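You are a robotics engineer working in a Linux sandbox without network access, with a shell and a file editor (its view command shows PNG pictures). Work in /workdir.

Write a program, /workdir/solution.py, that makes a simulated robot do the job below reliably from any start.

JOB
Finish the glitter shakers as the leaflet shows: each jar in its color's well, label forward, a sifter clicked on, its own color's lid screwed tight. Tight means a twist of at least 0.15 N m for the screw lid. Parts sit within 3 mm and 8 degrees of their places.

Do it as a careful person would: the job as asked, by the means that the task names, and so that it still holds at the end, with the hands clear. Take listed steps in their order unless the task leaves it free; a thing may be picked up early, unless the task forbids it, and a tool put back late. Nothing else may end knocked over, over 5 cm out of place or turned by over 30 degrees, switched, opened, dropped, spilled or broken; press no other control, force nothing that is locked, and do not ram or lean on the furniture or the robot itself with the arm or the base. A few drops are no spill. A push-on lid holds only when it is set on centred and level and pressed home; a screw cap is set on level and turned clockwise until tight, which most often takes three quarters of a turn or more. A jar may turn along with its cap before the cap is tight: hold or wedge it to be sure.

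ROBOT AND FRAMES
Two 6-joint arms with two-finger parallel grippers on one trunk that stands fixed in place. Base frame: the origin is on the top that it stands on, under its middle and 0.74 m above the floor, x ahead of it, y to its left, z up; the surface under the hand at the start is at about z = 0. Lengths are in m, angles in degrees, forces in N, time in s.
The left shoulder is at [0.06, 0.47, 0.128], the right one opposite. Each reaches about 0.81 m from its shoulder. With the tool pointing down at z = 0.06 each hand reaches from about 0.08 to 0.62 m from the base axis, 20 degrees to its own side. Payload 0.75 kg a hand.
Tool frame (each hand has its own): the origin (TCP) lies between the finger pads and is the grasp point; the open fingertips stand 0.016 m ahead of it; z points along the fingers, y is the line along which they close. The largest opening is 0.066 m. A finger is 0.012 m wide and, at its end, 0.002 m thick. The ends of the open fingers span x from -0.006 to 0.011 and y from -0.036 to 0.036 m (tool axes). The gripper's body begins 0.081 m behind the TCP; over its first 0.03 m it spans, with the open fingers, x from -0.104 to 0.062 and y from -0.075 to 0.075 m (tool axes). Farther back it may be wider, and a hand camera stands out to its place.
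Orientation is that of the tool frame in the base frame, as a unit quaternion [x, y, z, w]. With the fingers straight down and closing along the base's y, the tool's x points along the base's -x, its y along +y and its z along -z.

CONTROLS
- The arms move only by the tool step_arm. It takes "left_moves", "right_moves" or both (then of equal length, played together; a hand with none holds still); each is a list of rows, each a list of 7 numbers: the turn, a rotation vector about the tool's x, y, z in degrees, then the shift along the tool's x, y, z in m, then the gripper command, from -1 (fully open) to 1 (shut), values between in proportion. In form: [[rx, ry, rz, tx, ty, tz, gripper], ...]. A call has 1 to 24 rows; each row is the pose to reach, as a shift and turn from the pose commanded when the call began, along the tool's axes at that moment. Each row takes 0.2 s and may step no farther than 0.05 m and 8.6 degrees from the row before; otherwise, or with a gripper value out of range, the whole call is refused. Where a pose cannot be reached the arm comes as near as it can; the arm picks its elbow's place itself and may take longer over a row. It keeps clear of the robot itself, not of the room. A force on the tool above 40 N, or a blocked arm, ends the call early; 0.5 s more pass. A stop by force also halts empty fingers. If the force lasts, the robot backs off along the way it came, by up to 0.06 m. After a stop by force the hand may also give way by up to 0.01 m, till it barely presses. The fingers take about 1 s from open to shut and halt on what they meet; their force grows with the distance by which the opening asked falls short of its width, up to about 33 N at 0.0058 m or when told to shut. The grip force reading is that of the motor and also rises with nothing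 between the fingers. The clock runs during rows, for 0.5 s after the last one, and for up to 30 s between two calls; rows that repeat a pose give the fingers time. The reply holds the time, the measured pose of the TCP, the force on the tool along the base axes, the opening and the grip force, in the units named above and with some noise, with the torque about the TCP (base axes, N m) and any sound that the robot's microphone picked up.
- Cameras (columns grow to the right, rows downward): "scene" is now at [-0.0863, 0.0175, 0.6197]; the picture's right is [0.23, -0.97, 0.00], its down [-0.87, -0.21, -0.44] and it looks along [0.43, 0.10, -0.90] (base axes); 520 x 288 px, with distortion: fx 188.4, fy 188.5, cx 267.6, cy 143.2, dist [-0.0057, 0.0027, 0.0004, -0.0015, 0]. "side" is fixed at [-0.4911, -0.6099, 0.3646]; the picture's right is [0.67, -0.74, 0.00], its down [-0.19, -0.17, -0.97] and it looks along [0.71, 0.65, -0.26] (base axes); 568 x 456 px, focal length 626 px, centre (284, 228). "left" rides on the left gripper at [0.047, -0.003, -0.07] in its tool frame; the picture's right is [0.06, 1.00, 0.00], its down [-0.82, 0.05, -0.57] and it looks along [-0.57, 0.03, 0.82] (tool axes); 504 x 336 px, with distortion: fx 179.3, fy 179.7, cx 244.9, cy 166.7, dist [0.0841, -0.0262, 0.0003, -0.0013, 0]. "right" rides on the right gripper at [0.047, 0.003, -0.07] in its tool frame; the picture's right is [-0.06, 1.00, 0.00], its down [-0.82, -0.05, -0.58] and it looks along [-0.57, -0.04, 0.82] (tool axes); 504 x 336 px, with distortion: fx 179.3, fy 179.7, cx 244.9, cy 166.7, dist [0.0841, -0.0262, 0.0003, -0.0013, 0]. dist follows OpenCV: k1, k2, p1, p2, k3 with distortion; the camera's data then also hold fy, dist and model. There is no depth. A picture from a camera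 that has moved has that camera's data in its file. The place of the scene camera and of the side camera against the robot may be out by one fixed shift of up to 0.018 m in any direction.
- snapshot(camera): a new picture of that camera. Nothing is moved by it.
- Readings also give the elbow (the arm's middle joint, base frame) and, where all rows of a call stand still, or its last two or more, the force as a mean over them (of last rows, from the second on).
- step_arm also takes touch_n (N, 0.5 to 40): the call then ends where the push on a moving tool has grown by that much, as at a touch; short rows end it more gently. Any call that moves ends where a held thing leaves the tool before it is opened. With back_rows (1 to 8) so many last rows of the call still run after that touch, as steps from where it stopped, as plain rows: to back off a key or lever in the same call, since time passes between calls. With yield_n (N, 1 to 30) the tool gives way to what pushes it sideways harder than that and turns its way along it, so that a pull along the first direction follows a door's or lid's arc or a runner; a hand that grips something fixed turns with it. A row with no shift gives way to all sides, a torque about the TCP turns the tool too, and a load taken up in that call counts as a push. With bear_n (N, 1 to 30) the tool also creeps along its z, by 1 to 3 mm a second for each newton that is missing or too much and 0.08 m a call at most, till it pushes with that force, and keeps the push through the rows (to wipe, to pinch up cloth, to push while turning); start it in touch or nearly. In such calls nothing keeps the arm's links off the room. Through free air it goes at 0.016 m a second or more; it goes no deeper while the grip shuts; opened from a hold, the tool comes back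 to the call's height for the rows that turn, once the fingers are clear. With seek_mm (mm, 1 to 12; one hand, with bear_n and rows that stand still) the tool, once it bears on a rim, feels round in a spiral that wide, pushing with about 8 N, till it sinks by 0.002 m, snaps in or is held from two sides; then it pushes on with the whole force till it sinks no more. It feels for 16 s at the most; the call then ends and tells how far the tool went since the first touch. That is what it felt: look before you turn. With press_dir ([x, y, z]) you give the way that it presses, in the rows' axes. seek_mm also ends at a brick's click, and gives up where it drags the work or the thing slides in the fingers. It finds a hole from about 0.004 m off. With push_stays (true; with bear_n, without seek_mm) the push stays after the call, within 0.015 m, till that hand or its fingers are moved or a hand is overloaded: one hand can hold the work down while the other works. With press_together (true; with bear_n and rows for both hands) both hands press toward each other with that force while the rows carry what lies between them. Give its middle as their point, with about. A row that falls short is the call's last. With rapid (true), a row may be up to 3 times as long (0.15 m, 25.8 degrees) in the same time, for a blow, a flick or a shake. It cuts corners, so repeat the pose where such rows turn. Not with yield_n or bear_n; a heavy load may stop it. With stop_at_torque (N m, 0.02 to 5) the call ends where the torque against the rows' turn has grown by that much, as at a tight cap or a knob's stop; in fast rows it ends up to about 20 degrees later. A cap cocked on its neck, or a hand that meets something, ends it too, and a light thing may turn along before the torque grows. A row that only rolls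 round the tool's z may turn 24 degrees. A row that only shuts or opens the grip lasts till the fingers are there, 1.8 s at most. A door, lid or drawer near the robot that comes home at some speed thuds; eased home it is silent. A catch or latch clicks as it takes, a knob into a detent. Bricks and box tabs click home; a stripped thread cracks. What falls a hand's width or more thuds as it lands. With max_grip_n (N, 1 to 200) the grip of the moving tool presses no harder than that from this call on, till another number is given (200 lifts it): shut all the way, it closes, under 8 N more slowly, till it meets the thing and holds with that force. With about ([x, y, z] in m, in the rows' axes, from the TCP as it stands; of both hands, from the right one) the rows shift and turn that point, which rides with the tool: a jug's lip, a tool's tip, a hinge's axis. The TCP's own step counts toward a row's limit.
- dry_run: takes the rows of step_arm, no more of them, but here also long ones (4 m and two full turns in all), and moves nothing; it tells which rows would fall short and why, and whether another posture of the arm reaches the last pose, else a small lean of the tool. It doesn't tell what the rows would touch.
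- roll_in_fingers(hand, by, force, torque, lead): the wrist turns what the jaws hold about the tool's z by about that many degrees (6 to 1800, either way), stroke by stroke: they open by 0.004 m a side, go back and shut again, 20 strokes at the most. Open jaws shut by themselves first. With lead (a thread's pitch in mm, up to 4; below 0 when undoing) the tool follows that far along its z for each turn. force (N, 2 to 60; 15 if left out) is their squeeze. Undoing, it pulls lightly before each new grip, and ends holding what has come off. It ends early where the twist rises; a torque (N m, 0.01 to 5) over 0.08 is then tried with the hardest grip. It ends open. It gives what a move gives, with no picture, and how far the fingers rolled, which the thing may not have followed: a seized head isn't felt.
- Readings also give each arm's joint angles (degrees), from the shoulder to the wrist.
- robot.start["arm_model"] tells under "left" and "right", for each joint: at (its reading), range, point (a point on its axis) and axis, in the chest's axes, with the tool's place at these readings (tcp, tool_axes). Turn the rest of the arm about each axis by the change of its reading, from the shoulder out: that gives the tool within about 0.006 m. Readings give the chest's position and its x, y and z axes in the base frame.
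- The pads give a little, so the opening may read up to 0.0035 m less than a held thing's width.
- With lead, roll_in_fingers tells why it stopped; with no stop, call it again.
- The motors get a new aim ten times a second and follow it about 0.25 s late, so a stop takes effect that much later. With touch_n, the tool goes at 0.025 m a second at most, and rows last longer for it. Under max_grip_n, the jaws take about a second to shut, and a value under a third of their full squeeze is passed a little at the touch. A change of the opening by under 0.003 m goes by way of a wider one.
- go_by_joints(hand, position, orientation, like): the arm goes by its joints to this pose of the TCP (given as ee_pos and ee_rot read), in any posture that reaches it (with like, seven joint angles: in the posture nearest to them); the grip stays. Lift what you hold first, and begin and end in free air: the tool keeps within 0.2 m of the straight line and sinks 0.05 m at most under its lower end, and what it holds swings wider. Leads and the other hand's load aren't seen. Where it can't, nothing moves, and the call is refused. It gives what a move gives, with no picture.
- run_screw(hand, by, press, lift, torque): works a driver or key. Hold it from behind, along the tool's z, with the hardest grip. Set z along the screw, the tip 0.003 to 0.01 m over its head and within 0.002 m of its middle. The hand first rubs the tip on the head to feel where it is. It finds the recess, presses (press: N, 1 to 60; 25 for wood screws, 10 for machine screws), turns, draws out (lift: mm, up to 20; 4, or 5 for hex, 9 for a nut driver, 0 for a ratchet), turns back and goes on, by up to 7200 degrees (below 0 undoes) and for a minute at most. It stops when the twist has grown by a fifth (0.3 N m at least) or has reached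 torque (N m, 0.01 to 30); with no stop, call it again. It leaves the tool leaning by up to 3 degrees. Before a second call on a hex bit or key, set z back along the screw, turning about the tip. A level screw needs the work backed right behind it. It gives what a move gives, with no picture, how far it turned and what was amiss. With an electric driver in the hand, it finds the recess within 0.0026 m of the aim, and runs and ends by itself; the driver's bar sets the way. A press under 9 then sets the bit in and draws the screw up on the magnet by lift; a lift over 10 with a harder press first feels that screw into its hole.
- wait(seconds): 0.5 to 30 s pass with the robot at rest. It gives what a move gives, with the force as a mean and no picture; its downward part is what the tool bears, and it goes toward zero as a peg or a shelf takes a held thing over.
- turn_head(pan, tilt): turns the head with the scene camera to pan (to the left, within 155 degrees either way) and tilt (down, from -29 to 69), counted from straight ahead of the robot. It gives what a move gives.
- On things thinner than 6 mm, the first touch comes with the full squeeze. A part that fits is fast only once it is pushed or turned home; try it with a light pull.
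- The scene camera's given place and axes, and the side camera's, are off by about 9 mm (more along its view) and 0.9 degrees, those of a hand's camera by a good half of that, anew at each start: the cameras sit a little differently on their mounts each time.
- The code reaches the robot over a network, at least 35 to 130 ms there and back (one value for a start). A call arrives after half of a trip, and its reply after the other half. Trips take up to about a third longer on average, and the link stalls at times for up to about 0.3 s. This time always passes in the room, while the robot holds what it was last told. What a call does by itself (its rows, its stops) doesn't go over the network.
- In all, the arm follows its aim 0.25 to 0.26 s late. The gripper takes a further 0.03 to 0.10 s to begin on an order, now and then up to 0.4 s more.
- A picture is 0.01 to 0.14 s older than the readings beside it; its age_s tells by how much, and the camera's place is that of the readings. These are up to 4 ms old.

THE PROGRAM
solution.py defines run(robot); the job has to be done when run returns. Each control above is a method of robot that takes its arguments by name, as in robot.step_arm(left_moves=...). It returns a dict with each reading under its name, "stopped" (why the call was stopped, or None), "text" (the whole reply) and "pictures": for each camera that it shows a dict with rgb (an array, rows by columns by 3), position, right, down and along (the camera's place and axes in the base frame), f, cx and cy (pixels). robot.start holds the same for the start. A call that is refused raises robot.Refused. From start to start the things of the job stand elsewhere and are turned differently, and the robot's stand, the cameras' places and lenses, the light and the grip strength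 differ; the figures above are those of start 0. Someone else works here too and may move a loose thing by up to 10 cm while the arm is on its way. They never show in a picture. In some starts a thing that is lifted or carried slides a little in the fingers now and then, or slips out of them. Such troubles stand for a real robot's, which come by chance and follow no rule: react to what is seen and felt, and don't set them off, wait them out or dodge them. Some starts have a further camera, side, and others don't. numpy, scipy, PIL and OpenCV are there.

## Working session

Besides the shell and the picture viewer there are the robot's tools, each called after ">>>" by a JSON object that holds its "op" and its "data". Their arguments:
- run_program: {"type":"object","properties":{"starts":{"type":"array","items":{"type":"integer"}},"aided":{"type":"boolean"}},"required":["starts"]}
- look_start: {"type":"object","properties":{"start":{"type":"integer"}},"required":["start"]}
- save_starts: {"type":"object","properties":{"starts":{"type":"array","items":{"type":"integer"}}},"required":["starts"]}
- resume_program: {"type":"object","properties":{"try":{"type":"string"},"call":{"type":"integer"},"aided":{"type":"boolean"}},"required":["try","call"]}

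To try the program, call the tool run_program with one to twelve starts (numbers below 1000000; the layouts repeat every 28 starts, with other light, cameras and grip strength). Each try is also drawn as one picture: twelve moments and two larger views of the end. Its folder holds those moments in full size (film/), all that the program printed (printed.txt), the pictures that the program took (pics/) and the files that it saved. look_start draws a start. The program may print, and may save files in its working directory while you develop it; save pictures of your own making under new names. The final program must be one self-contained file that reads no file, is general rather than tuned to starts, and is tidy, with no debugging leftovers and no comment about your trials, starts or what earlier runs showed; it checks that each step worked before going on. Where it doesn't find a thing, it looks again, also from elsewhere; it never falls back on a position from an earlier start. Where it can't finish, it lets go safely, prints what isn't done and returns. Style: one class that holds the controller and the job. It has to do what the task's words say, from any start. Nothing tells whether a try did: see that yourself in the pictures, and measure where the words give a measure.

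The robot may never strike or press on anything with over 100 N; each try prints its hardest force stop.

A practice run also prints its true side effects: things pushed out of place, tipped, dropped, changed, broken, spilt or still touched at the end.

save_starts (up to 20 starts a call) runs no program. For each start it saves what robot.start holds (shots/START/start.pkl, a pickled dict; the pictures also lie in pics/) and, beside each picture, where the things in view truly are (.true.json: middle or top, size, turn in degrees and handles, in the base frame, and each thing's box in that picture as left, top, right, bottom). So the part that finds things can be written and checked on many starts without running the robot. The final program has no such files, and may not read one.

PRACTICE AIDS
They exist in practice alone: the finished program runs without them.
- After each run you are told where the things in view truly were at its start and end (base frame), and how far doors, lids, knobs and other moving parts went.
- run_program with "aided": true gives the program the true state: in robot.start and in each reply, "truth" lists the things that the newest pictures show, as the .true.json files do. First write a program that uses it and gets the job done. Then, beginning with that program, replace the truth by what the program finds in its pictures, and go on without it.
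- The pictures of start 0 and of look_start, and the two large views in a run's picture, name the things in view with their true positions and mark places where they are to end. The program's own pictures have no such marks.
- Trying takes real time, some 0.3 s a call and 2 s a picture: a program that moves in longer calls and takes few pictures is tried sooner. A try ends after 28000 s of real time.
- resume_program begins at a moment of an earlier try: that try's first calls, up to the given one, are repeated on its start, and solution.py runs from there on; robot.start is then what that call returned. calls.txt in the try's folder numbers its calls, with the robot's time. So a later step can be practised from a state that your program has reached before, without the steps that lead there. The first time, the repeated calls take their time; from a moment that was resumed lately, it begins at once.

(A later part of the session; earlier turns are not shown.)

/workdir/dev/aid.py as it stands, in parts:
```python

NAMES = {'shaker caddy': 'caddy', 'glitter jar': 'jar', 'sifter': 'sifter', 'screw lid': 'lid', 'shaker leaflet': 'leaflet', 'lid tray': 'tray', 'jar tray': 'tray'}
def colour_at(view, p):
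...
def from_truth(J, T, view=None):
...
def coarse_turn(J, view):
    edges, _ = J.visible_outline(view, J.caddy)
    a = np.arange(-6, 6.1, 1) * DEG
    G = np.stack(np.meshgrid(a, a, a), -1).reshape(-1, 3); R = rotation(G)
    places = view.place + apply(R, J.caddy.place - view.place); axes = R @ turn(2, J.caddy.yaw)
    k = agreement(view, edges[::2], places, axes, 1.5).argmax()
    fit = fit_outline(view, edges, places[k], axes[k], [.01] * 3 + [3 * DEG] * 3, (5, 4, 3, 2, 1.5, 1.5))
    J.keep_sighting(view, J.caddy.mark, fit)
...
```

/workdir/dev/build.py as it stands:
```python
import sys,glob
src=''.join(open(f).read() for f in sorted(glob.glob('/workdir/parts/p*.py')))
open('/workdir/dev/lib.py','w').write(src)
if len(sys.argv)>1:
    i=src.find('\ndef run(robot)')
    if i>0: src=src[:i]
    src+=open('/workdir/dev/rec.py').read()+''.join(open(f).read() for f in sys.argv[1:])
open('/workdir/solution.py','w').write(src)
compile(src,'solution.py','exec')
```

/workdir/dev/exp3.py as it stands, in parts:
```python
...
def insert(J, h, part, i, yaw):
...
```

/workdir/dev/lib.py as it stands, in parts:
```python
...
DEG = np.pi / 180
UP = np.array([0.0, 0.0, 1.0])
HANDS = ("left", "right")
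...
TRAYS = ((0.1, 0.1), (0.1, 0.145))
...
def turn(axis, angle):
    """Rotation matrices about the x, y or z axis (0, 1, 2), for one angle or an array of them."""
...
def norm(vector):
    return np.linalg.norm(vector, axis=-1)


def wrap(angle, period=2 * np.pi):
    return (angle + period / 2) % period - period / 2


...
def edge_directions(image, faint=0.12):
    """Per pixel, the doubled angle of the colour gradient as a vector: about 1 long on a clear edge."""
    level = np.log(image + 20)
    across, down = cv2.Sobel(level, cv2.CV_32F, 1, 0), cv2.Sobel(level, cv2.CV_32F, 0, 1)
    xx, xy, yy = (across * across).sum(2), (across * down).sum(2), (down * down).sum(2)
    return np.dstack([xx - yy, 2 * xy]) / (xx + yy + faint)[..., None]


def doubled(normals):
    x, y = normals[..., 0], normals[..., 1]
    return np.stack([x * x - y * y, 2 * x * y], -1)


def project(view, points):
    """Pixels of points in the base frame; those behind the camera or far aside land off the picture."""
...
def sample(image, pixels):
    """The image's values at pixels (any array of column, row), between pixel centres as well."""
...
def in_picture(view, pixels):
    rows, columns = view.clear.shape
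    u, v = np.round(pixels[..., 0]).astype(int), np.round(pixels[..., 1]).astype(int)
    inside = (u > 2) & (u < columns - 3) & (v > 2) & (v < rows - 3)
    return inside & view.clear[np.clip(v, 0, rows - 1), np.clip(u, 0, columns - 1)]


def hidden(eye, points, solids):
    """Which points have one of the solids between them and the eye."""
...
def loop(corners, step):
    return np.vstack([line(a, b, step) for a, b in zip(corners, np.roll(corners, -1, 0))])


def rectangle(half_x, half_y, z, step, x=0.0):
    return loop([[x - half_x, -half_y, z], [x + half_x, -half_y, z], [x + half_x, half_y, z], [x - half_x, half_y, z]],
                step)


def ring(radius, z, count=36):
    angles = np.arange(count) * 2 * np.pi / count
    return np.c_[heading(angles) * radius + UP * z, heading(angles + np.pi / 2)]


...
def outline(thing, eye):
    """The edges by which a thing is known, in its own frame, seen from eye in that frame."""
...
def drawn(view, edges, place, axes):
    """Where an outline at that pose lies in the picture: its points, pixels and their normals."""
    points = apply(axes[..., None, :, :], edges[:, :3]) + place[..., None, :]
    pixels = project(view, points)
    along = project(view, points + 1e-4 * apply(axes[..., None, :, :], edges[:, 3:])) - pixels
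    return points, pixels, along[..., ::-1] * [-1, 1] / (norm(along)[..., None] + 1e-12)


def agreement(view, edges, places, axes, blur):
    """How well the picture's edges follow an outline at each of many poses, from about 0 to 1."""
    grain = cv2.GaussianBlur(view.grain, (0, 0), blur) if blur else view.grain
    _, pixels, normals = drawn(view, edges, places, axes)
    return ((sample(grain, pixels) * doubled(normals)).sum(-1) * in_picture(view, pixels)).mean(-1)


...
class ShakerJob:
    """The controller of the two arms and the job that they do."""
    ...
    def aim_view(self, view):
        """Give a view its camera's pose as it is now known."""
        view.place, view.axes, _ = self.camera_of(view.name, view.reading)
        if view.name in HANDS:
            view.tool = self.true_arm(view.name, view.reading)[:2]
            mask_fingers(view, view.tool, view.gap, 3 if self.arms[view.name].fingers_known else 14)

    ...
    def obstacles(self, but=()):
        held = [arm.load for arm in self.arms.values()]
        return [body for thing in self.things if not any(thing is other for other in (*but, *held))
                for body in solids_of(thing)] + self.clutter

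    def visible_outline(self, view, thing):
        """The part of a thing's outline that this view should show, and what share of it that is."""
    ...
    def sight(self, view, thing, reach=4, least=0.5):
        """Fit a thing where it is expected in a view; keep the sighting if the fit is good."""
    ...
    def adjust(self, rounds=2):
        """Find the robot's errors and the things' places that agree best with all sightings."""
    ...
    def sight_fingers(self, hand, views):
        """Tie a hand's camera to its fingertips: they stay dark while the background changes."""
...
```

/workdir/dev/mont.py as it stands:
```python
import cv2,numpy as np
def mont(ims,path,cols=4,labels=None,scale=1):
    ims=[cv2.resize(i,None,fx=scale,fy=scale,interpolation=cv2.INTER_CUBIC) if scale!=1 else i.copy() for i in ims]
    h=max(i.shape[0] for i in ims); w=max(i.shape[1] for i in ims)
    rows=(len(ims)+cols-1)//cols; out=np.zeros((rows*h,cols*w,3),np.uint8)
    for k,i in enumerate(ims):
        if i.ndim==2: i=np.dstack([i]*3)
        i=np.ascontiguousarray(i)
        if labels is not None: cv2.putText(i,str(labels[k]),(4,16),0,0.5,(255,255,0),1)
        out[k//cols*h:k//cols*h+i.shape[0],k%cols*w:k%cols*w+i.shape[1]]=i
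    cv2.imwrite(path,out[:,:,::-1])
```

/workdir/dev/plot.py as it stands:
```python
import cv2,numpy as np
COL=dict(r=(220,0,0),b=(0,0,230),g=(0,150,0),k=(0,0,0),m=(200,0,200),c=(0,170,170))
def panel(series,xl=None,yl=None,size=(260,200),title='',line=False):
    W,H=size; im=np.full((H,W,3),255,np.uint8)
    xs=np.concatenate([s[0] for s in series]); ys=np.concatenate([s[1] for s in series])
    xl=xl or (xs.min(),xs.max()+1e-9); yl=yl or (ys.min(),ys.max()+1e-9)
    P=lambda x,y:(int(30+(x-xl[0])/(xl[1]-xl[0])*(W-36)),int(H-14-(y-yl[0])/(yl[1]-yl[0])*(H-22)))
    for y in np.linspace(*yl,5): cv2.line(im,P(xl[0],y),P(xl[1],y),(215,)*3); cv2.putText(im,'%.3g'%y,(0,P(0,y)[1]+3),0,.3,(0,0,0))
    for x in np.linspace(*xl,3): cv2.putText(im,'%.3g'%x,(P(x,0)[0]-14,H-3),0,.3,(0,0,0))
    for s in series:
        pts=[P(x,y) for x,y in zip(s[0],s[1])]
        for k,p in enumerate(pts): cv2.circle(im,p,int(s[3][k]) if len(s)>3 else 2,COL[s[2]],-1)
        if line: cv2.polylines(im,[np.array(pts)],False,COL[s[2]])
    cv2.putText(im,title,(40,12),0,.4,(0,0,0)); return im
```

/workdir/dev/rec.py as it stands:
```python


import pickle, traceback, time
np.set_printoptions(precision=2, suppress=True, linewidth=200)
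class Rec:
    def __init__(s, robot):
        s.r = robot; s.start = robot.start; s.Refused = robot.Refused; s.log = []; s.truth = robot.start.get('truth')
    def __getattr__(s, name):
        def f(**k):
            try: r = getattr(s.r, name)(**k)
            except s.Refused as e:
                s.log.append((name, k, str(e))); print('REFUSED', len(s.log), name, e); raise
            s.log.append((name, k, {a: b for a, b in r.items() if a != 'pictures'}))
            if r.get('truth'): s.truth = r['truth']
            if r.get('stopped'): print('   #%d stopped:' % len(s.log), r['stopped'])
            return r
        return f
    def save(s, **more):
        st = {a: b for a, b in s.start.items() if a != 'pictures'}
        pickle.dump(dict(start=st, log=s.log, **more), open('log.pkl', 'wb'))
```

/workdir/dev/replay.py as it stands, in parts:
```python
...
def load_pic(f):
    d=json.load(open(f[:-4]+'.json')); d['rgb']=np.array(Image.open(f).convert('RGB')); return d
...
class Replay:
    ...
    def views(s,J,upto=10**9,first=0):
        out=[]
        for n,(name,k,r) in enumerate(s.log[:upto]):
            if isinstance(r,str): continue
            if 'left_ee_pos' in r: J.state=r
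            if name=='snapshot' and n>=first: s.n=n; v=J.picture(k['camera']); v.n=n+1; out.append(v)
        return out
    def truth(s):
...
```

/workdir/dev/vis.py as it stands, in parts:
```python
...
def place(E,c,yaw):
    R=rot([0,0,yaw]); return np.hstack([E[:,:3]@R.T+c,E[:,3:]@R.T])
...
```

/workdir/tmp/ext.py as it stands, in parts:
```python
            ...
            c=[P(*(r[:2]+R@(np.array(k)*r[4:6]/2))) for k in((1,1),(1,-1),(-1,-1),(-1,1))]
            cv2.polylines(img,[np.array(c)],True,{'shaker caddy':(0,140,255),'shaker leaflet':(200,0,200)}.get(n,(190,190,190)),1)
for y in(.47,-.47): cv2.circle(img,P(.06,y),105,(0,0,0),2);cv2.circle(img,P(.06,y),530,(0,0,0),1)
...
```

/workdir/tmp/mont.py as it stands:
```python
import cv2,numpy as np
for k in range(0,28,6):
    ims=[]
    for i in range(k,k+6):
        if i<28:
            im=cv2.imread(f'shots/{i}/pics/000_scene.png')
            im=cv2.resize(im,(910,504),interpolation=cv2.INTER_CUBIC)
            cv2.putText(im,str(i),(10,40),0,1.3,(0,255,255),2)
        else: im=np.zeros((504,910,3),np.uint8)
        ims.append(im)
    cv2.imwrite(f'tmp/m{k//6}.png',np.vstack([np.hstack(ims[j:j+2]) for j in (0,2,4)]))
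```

View /workdir/tmp/a.png

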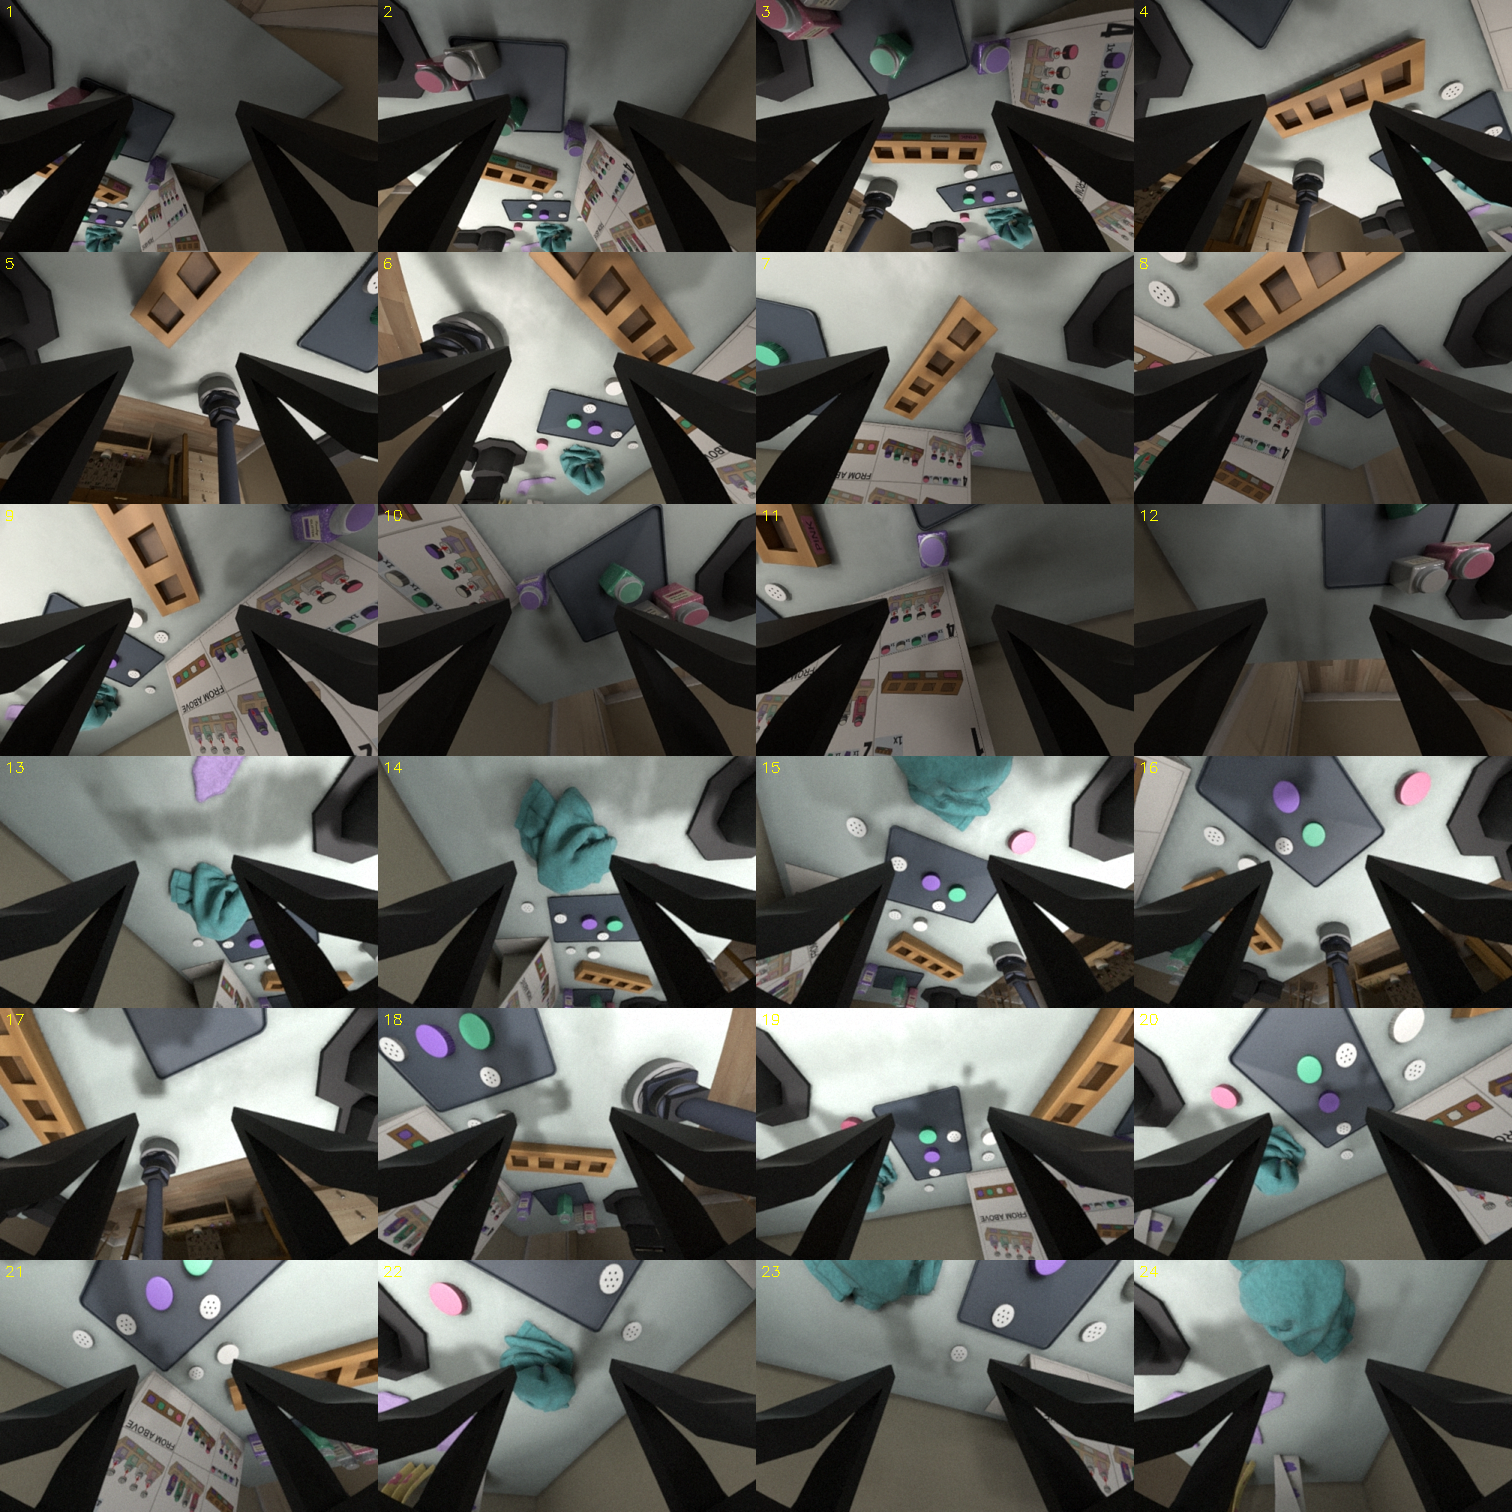

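```bash
cd /workdir && python3 - <<'E'
import sys; sys.path.insert(0,'/workdir/dev')
from replay import *; from mont import mont
S=[28,30,31,32,33,35,37,39,44,48,52,55]
mont([load_pic(list(Replay(f'009_start{s}').files.values())[0])['rgb'] for s in S],'/workdir/tmp/a.png',3,labels=S)
E
```

```text
(no output)
```

View /workdir/tmp/a.png

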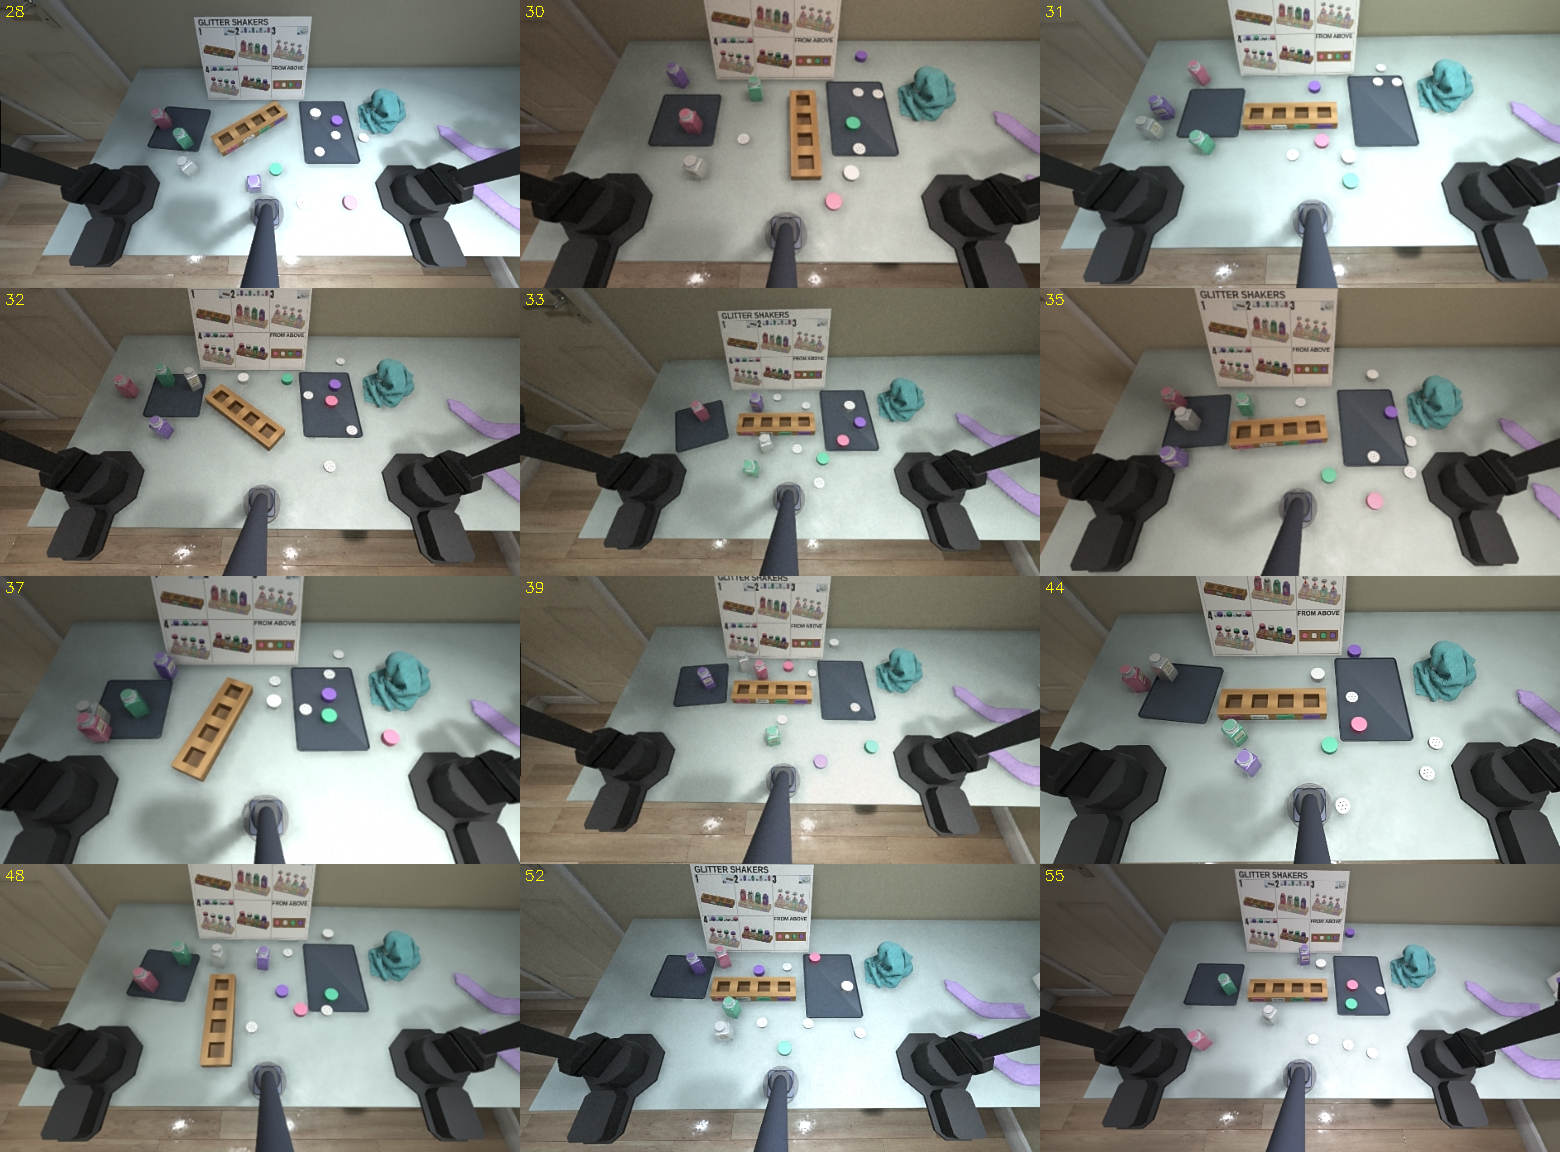

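```bash
cd /workdir && cat > parts/p3_find.py <<'E'
# ---------------------------------------------------------------------------------------------
# Finding things. A picture is laid flat on a level grid, where outlines keep their size.


def level_grid(low, high, step):
    x, y = np.meshgrid(np.arange(low[0], high[0], step), np.arange(low[1], high[1], step), indexing="ij")
    return np.stack([x, y, np.zeros_like(x)], -1)


def laid_flat(view, points, screens=()):
    """The picture's colours at a level grid of points, their edges' directions, and where it shows them."""
    pixels = project(view, points)
    image = sample(view.smooth, pixels)
    seen = in_picture(view, pixels).astype(np.uint8)
    coarse = ~hidden(view.place, points[2::4, 2::4], screens)
    seen &= cv2.resize(coarse.astype(np.uint8), seen.shape[::-1], interpolation=cv2.INTER_NEAREST)
    return image, edge_directions(image) * seen[..., None], seen.astype(np.float32)


def level_match(grain, seen, edges, yaw, step):
    """For a level outline centred on each cell: how well the edges follow it, and what share of it shows."""
    points, along = edges[:, :3] @ turn(2, yaw).T, edges[:, 3:] @ turn(2, yaw).T
    half = int(norm(points[:, :2]).max() / step) + 1
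    cells = tuple((np.round(points[:, :2] / step).astype(int) + half).T)
    kernel = np.zeros((2 * half + 1, 2 * half + 1, 3), np.float32)
    np.add.at(kernel, cells, np.c_[doubled(along[:, :2] * [1, -1]), np.ones(len(edges))] / len(edges))
    sums = [cv2.filter2D(layer, -1, kernel[..., k], borderType=cv2.BORDER_CONSTANT)
            for k, layer in enumerate((grain[..., 0], grain[..., 1], seen))]
    return sums[0] + sums[1], sums[2]


def tint(colours):
    """Red and blue against green, on a log scale: the same in bright and in dim light."""
    level = np.log(colours + 12)
    return level[..., [0, 2]] - level[..., 1:2]


def find_level(view, edges, yaws, middle, reach, step=0.004):
    """The place and yaw within reach of a middle at which a large level outline fits best, and how well."""
    border = reach + norm(edges[:, :2]).max()
    grid = level_grid(middle[:2] - border, middle[:2] + border, step)
    _, grain, seen = laid_flat(view, grid + UP * edges[0, 2])
    grain = cv2.GaussianBlur(grain, (0, 0), 0.8)
    near = (np.abs(grid - middle)[..., :2] <= reach).all(-1)
    merit = np.array([level_match(grain, seen, edges, yaw, step)[0] * near for yaw in yaws])
    best = np.unravel_index(merit.argmax(), merit.shape)
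    return grid[best[1:]], yaws[best[0]], merit[best]


def find_leaflet(view):
    """The place and yaw of the leaflet, which stands behind the work and faces the robot."""
    edges = outline(Record(kind="leaflet"), None)[::2]
    places = level_grid([0.44, -0.2], [0.74, 0.22], 0.008).reshape(-1, 3)
    yaws = np.arange(-105, -74, 3) * DEG
    merit = np.array([agreement(view, edges, places, turn(2, yaw), 1.5) for yaw in yaws])
    best = np.unravel_index(merit.argmax(), merit.shape)
    return places[best[1]], yaws[best[0]], merit[best]


E
python3 dev/build.py && cat > tmp/big.py <<'E'
import sys,time; sys.path.insert(0,'/workdir/dev')
exec(open('/workdir/dev/lib.py').read())
from replay import *
np.set_printoptions(precision=2, suppress=True, linewidth=200)
for s in [28,30,31,32,33,35,37,39,44,48,52,55]:
    R=Replay(f'009_start{s}'); J=ShakerJob(R); v=R.views(J,9)[0]; T={t['name']:t for t in R.truth()}
    t0=time.process_time(); out=[]
    def rep(n,f,per,off=0):
        t=T.get(n); out.append('%s %s %4.0f %.2f'%(n[:9],np.round((f[0]-t['centre'])[:2]*1000).astype(int) if t else f[0],wrap(f[1]-(t['yaw']+off)*DEG,per)/DEG if t else 0,f[2]))
    mid=np.array([.3,0,0]); reach=np.array([.28,.55])
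    rep('shaker caddy',find_level(v,outline(Record(kind='caddy'),None),np.arange(0,180,3)*DEG,mid,reach),np.pi)
    rep('jar tray',find_level(v,outline(Record(kind='tray',half=TRAYS[0]),None),np.arange(0,90,3)*DEG,np.array([.3,.3,0]),np.array([.28,.28])),np.pi/2)
    rep('lid tray',find_level(v,outline(Record(kind='tray',half=TRAYS[1]),None),np.arange(0,180,3)*DEG,mid,reach),np.pi)
    rep('shaker leaflet',find_leaflet(v),2*np.pi)
    print(s,' | '.join(out),'%.1fs'%(time.process_time()-t0))
E
python3 tmp/big.py
```

```text
28 shaker ca [-6  3]    0 0.71 | jar tray [-9  5]    0 0.78 | lid tray [-7 -3]    0 0.85 | shaker le [-34  -2]    3 0.55 2.2s
30 shaker ca [-17   4]   -1 0.69 | jar tray [-15   3]    0 0.93 | lid tray [-17   1]    0 0.89 | shaker le [-20   3]    3 0.37 2.1s
31 shaker ca [ 14 -11]    3 0.73 | jar tray [  9 -10]    0 0.76 | lid tray [ 19 -15]    0 0.79 | shaker le [12 -2]    6 0.32 2.1s
32 shaker ca [ 4 14]   -2 0.74 | jar tray [5 6]    0 0.79 | lid tray [ 3 17]    0 0.94 | shaker le [ 4 14]   -3 0.41 1.8s
33 shaker ca [-10  -6]    3 0.67 | jar tray [-14 -11]    0 0.81 | lid tray [-7 -7]    0 0.95 | shaker le [-10  -2]    0 0.43 1.7s
35 shaker ca [ 2 28]    2 0.67 | jar tray [ 5 34]   -1 0.73 | lid tray [ 3 21]    0 0.77 | shaker le [10 45]    7 0.33 1.8s
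37 shaker ca [-22  11]    0 0.78 | jar tray [-25  12]    0 0.68 | lid tray [-23   7]    0 0.91 | shaker le [-26  12]    6 0.35 1.8s
39 shaker ca [32 10]   -3 0.61 | jar tray [36 21]   -1 0.74 | lid tray [35  1]   -3 0.73 | shaker le [-36   6]    0 0.30 1.7s
44 shaker ca [6 0]    3 0.66 | jar tray [5 3]    1 0.73 | lid tray [ 9 -5]    0 0.89 | shaker le [14  4]    6 0.34 1.9s
48 shaker ca [11  5]    1 0.68 | jar tray [21  9]    1 0.55 | lid tray [19 -3]   -3 0.75 | shaker le [37 -7]   -3 0.30 1.7s
52 shaker ca [-16  20]    0 0.66 | jar tray [-20  16]    0 0.78 | lid tray [-17  23]    0 0.88 | shaker le [-20  20]    3 0.35 1.7s
55 shaker ca [-4 20]   -1 0.67 | jar tray [ 0 19]    1 0.94 | lid tray [-9 29]    0 0.91 | shaker le [-2 21]    0 0.41 1.9s
```

```bash
cd /workdir && cat > dev/calview.py <<'E'
"""Calibrated survey views from truth (offline)."""
import sys,time; sys.path.insert(0,'/workdir/dev')
exec(open('/workdir/dev/lib.py').read()); exec(open('/workdir/dev/aid.py').read())
from replay import *
from mont import mont
np.set_printoptions(precision=2, suppress=True, linewidth=200)
def calibrated(s):
    R=Replay(f'009_start{s}'); J=ShakerJob(R); V=R.views(J,59); T=R.truth()
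    from_truth(J,T)
    for m in J.marks: m.doubt[:]=[.0006,.0006,.0005,.01]
    for h in HANDS:
        W=[v for v in V if v.name==h]
        W.sort(key=lambda v:-J.visible_outline(v,J.caddy)[1]/norm(v.place-J.caddy.place))
        for v in W[:2]: J.aim_view(v); coarse_turn(J,v); J.adjust(4)
    coarse_turn(J,V[0]); J.adjust(4)
    for reach in(6,3):
        if reach==3: J.sightings=[]
        for v in V:
            J.aim_view(v)
            for t in J.things:
                if t.kind not in('tray','leaflet') and norm(t.place-v.place)<(.45 if v.name in HANDS else 1): J.sight(v,t,reach)
        J.adjust(4)
        for h in HANDS:
            W=[v for v in V if v.name==h]
            for v in W: J.aim_view(v)
            J.sight_fingers(h,W)
        J.adjust(3)
    for v in V: J.aim_view(v)
    return J,V,T
def overlay(v,pts,im=None,scale=2,col=(255,0,0)):
    if im is None: im=cv2.resize(np.clip(v.rgb*(200/np.percentile(v.rgb,85)),0,255).astype(np.uint8),None,fx=scale,fy=scale,interpolation=cv2.INTER_CUBIC)
    for p in project(v,pts): cv2.circle(im,tuple(((p+.5)*scale-.5).round().astype(int).tolist()),1,col,-1)
    return im
E
cat > tmp/leaf.py <<'E'
exec(open('/workdir/dev/calview.py').read())
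J,V,T=calibrated(28); print(J.errors[:17]*57.3,len(J.sightings))
L=[t for t in J.things if t.kind=='leaflet'][0]
P=outline(L,None)[:,:3]@turn(2,L.yaw).T+L.place
mont([overlay(V[k],P,scale=1.5) for k in(0,2,3,14,15,20)],'tmp/a.png',2)
E
python3 tmp/leaf.py
```

```text
[ 0.56  0.23 -0.16 -1.57 -0.06 -2.97  0.03 -0.04 -0.11  0.1   0.11 -0.18 -0.35  0.3  -0.07  0.45  0.13] 87
```

View /workdir/tmp/a.png

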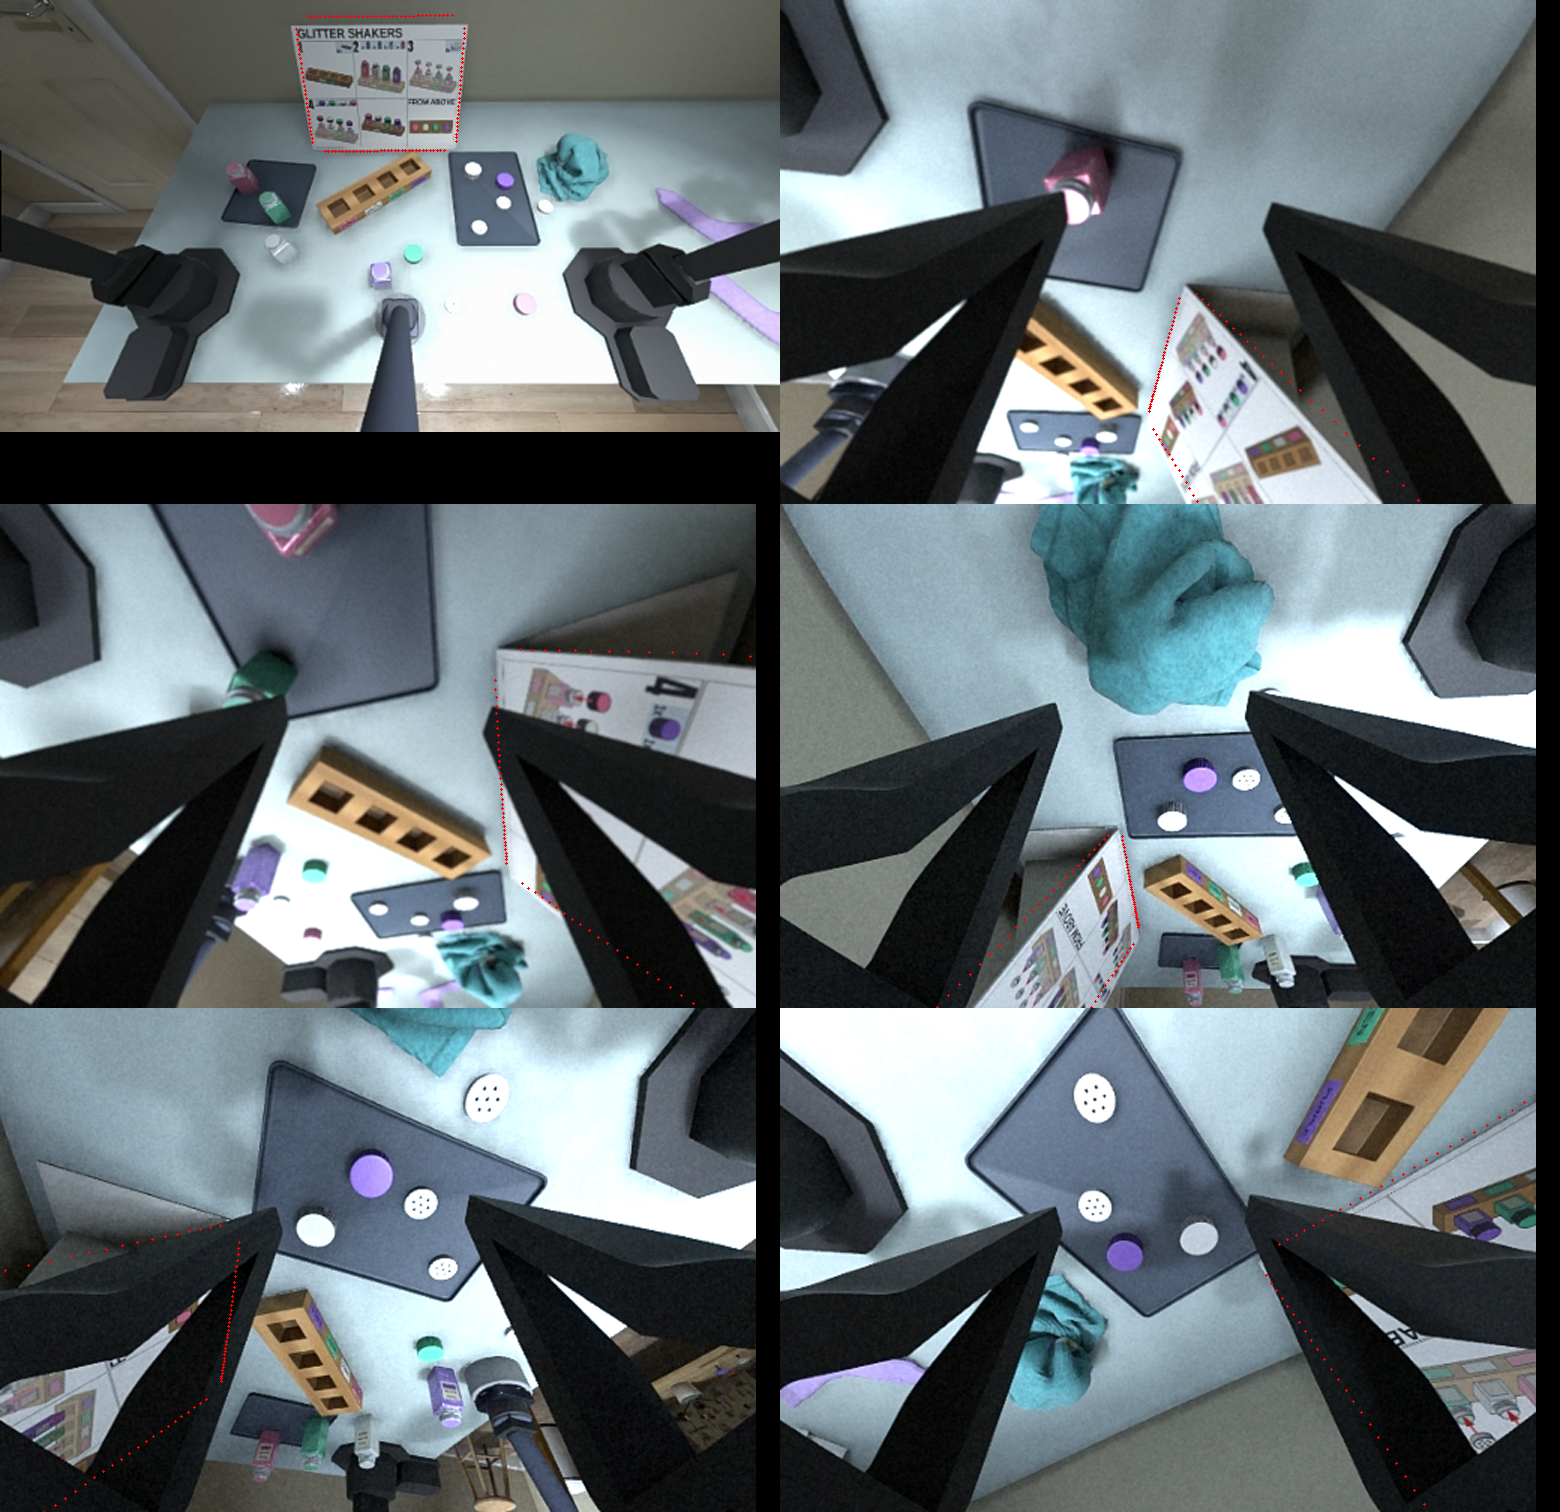

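```bash
cd /workdir && cat > tmp/leaf.py <<'E'
exec(open('/workdir/dev/calview.py').read())
import pickle
from plot import *
C={}
for s in (28,30,33,44):
    J,V,T=calibrated(s); C[s]=(J,V)
res=[]
for yb in (-.099,-.0965,-.094,-.091):
  for zb in (0,.003):
    for yt in np.arange(.0,.07,.005):
        m=[]
        E=loop([[-.21,yb,zb],[.21,yb,zb],[.21,yt,.265],[-.21,yt,.265]],.012)
        for J,V in C.values():
            L=[t for t in J.things if t.kind=='leaflet'][0]
            m+=[agreement(v,E,L.place,turn(2,L.yaw),0) for v in V]
        res.append((np.sum(m),yb,zb,yt))
print(np.array(sorted(res)[::-1][:6])*[1,1000,1000,1000])
X=[]
for J,V in C.values():
    for t in J.things:
        if t.kind!='tray': continue
        for v in V[1:]:
            A=turn(2,t.yaw); E=rectangle(*t.half,0.0,.012); pts,px,nm=drawn(v,E,t.place,A)
            ok=in_picture(v,px)&(norm(pts-v.place)<.42)&~hidden(v.place,pts+UP*.011,J.obstacles([x for x in J.things if x.kind=='tray']))
            out=np.c_[E[:,4],-E[:,3],0*E[:,0]]@A.T
            st=np.arange(-.014,.014,.0005); prof=sample(v.smooth,project(v,pts[:,None]+out[:,None]*st[:,None])).mean(-1)
            g=np.diff(prof,axis=1); e=(st[1:]-.00025)[g.argmax(1)]
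            sl=((pts-v.place)*out).sum(1)/v.place[2]
            X+=list(np.c_[sl,e*1000][ok&in_picture(v,project(v,pts+out*.014))])
X=np.array(X)
for a in np.arange(-1,1.01,.2):
    m=abs(X[:,0]-a)<.1; print('%.1f'%a,m.sum(),np.percentile(X[m,1],[25,50,75]))
E
python3 tmp/leaf.py
```

```text
[[ 21.58 -94.     3.    50.  ]
 [ 21.27 -94.     3.    55.  ]
 [ 21.22 -94.     3.    45.  ]
 [ 20.57 -94.     3.    40.  ]
 [ 20.3  -96.5    3.    50.  ]
 [ 20.29 -96.5    3.    55.  ]]
-1.0 24 [-3.25 -2.75 -2.25]
-0.8 98 [-2.25 -1.75 -0.75]
-0.6 114 [-2.75 -2.25 -1.25]
-0.4 100 [-1.75 -1.25 -0.75]
-0.2 294 [-1.25 -0.75 -0.25]
-0.0 380 [-0.25  0.25  0.75]
0.2 626 [1.25 1.75 2.75]
0.4 523 [2.75 3.25 4.25]
0.6 314 [4.75 5.75 6.25]
0.8 198 [6.75 7.75 8.25]
1.0 29 [ 8.25  9.25 10.25]
```

```bash
cd /workdir && cat > tmp/jt.py <<'E'
exec(open('/workdir/dev/calview.py').read())
ims=[]
for s in (28,30,33,37,44):
    J,V,T=calibrated(s)
    for t in [t for t in J.things if t.kind=='jar']:
        c=t.place+UP*.087
        W=[v for v in V[1:] if in_picture(v,project(v,c+ring(.022,0,8)[:,:3])).all()]
        W.sort(key=lambda v:norm(v.place-c))
        for v in W[:2]:
            g=level_grid([-.035]*2,[.035]*2,.0005)+c
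            im=sample(v.rgb,project(v,g)); im=np.clip(im*230/np.percentile(im,98),0,255).astype(np.uint8)
            for r in(.0153,.019):
                for a in range(4): cv2.circle(im,(int(70+r/.0005*np.cos(a*np.pi/2)),int(70+r/.0005*np.sin(a*np.pi/2))),1,(255,0,0),-1)
            ims.append(im)
mont(ims,'tmp/a.png',10)
E
python3 tmp/jt.py && echo ok
```

```text
ok
```

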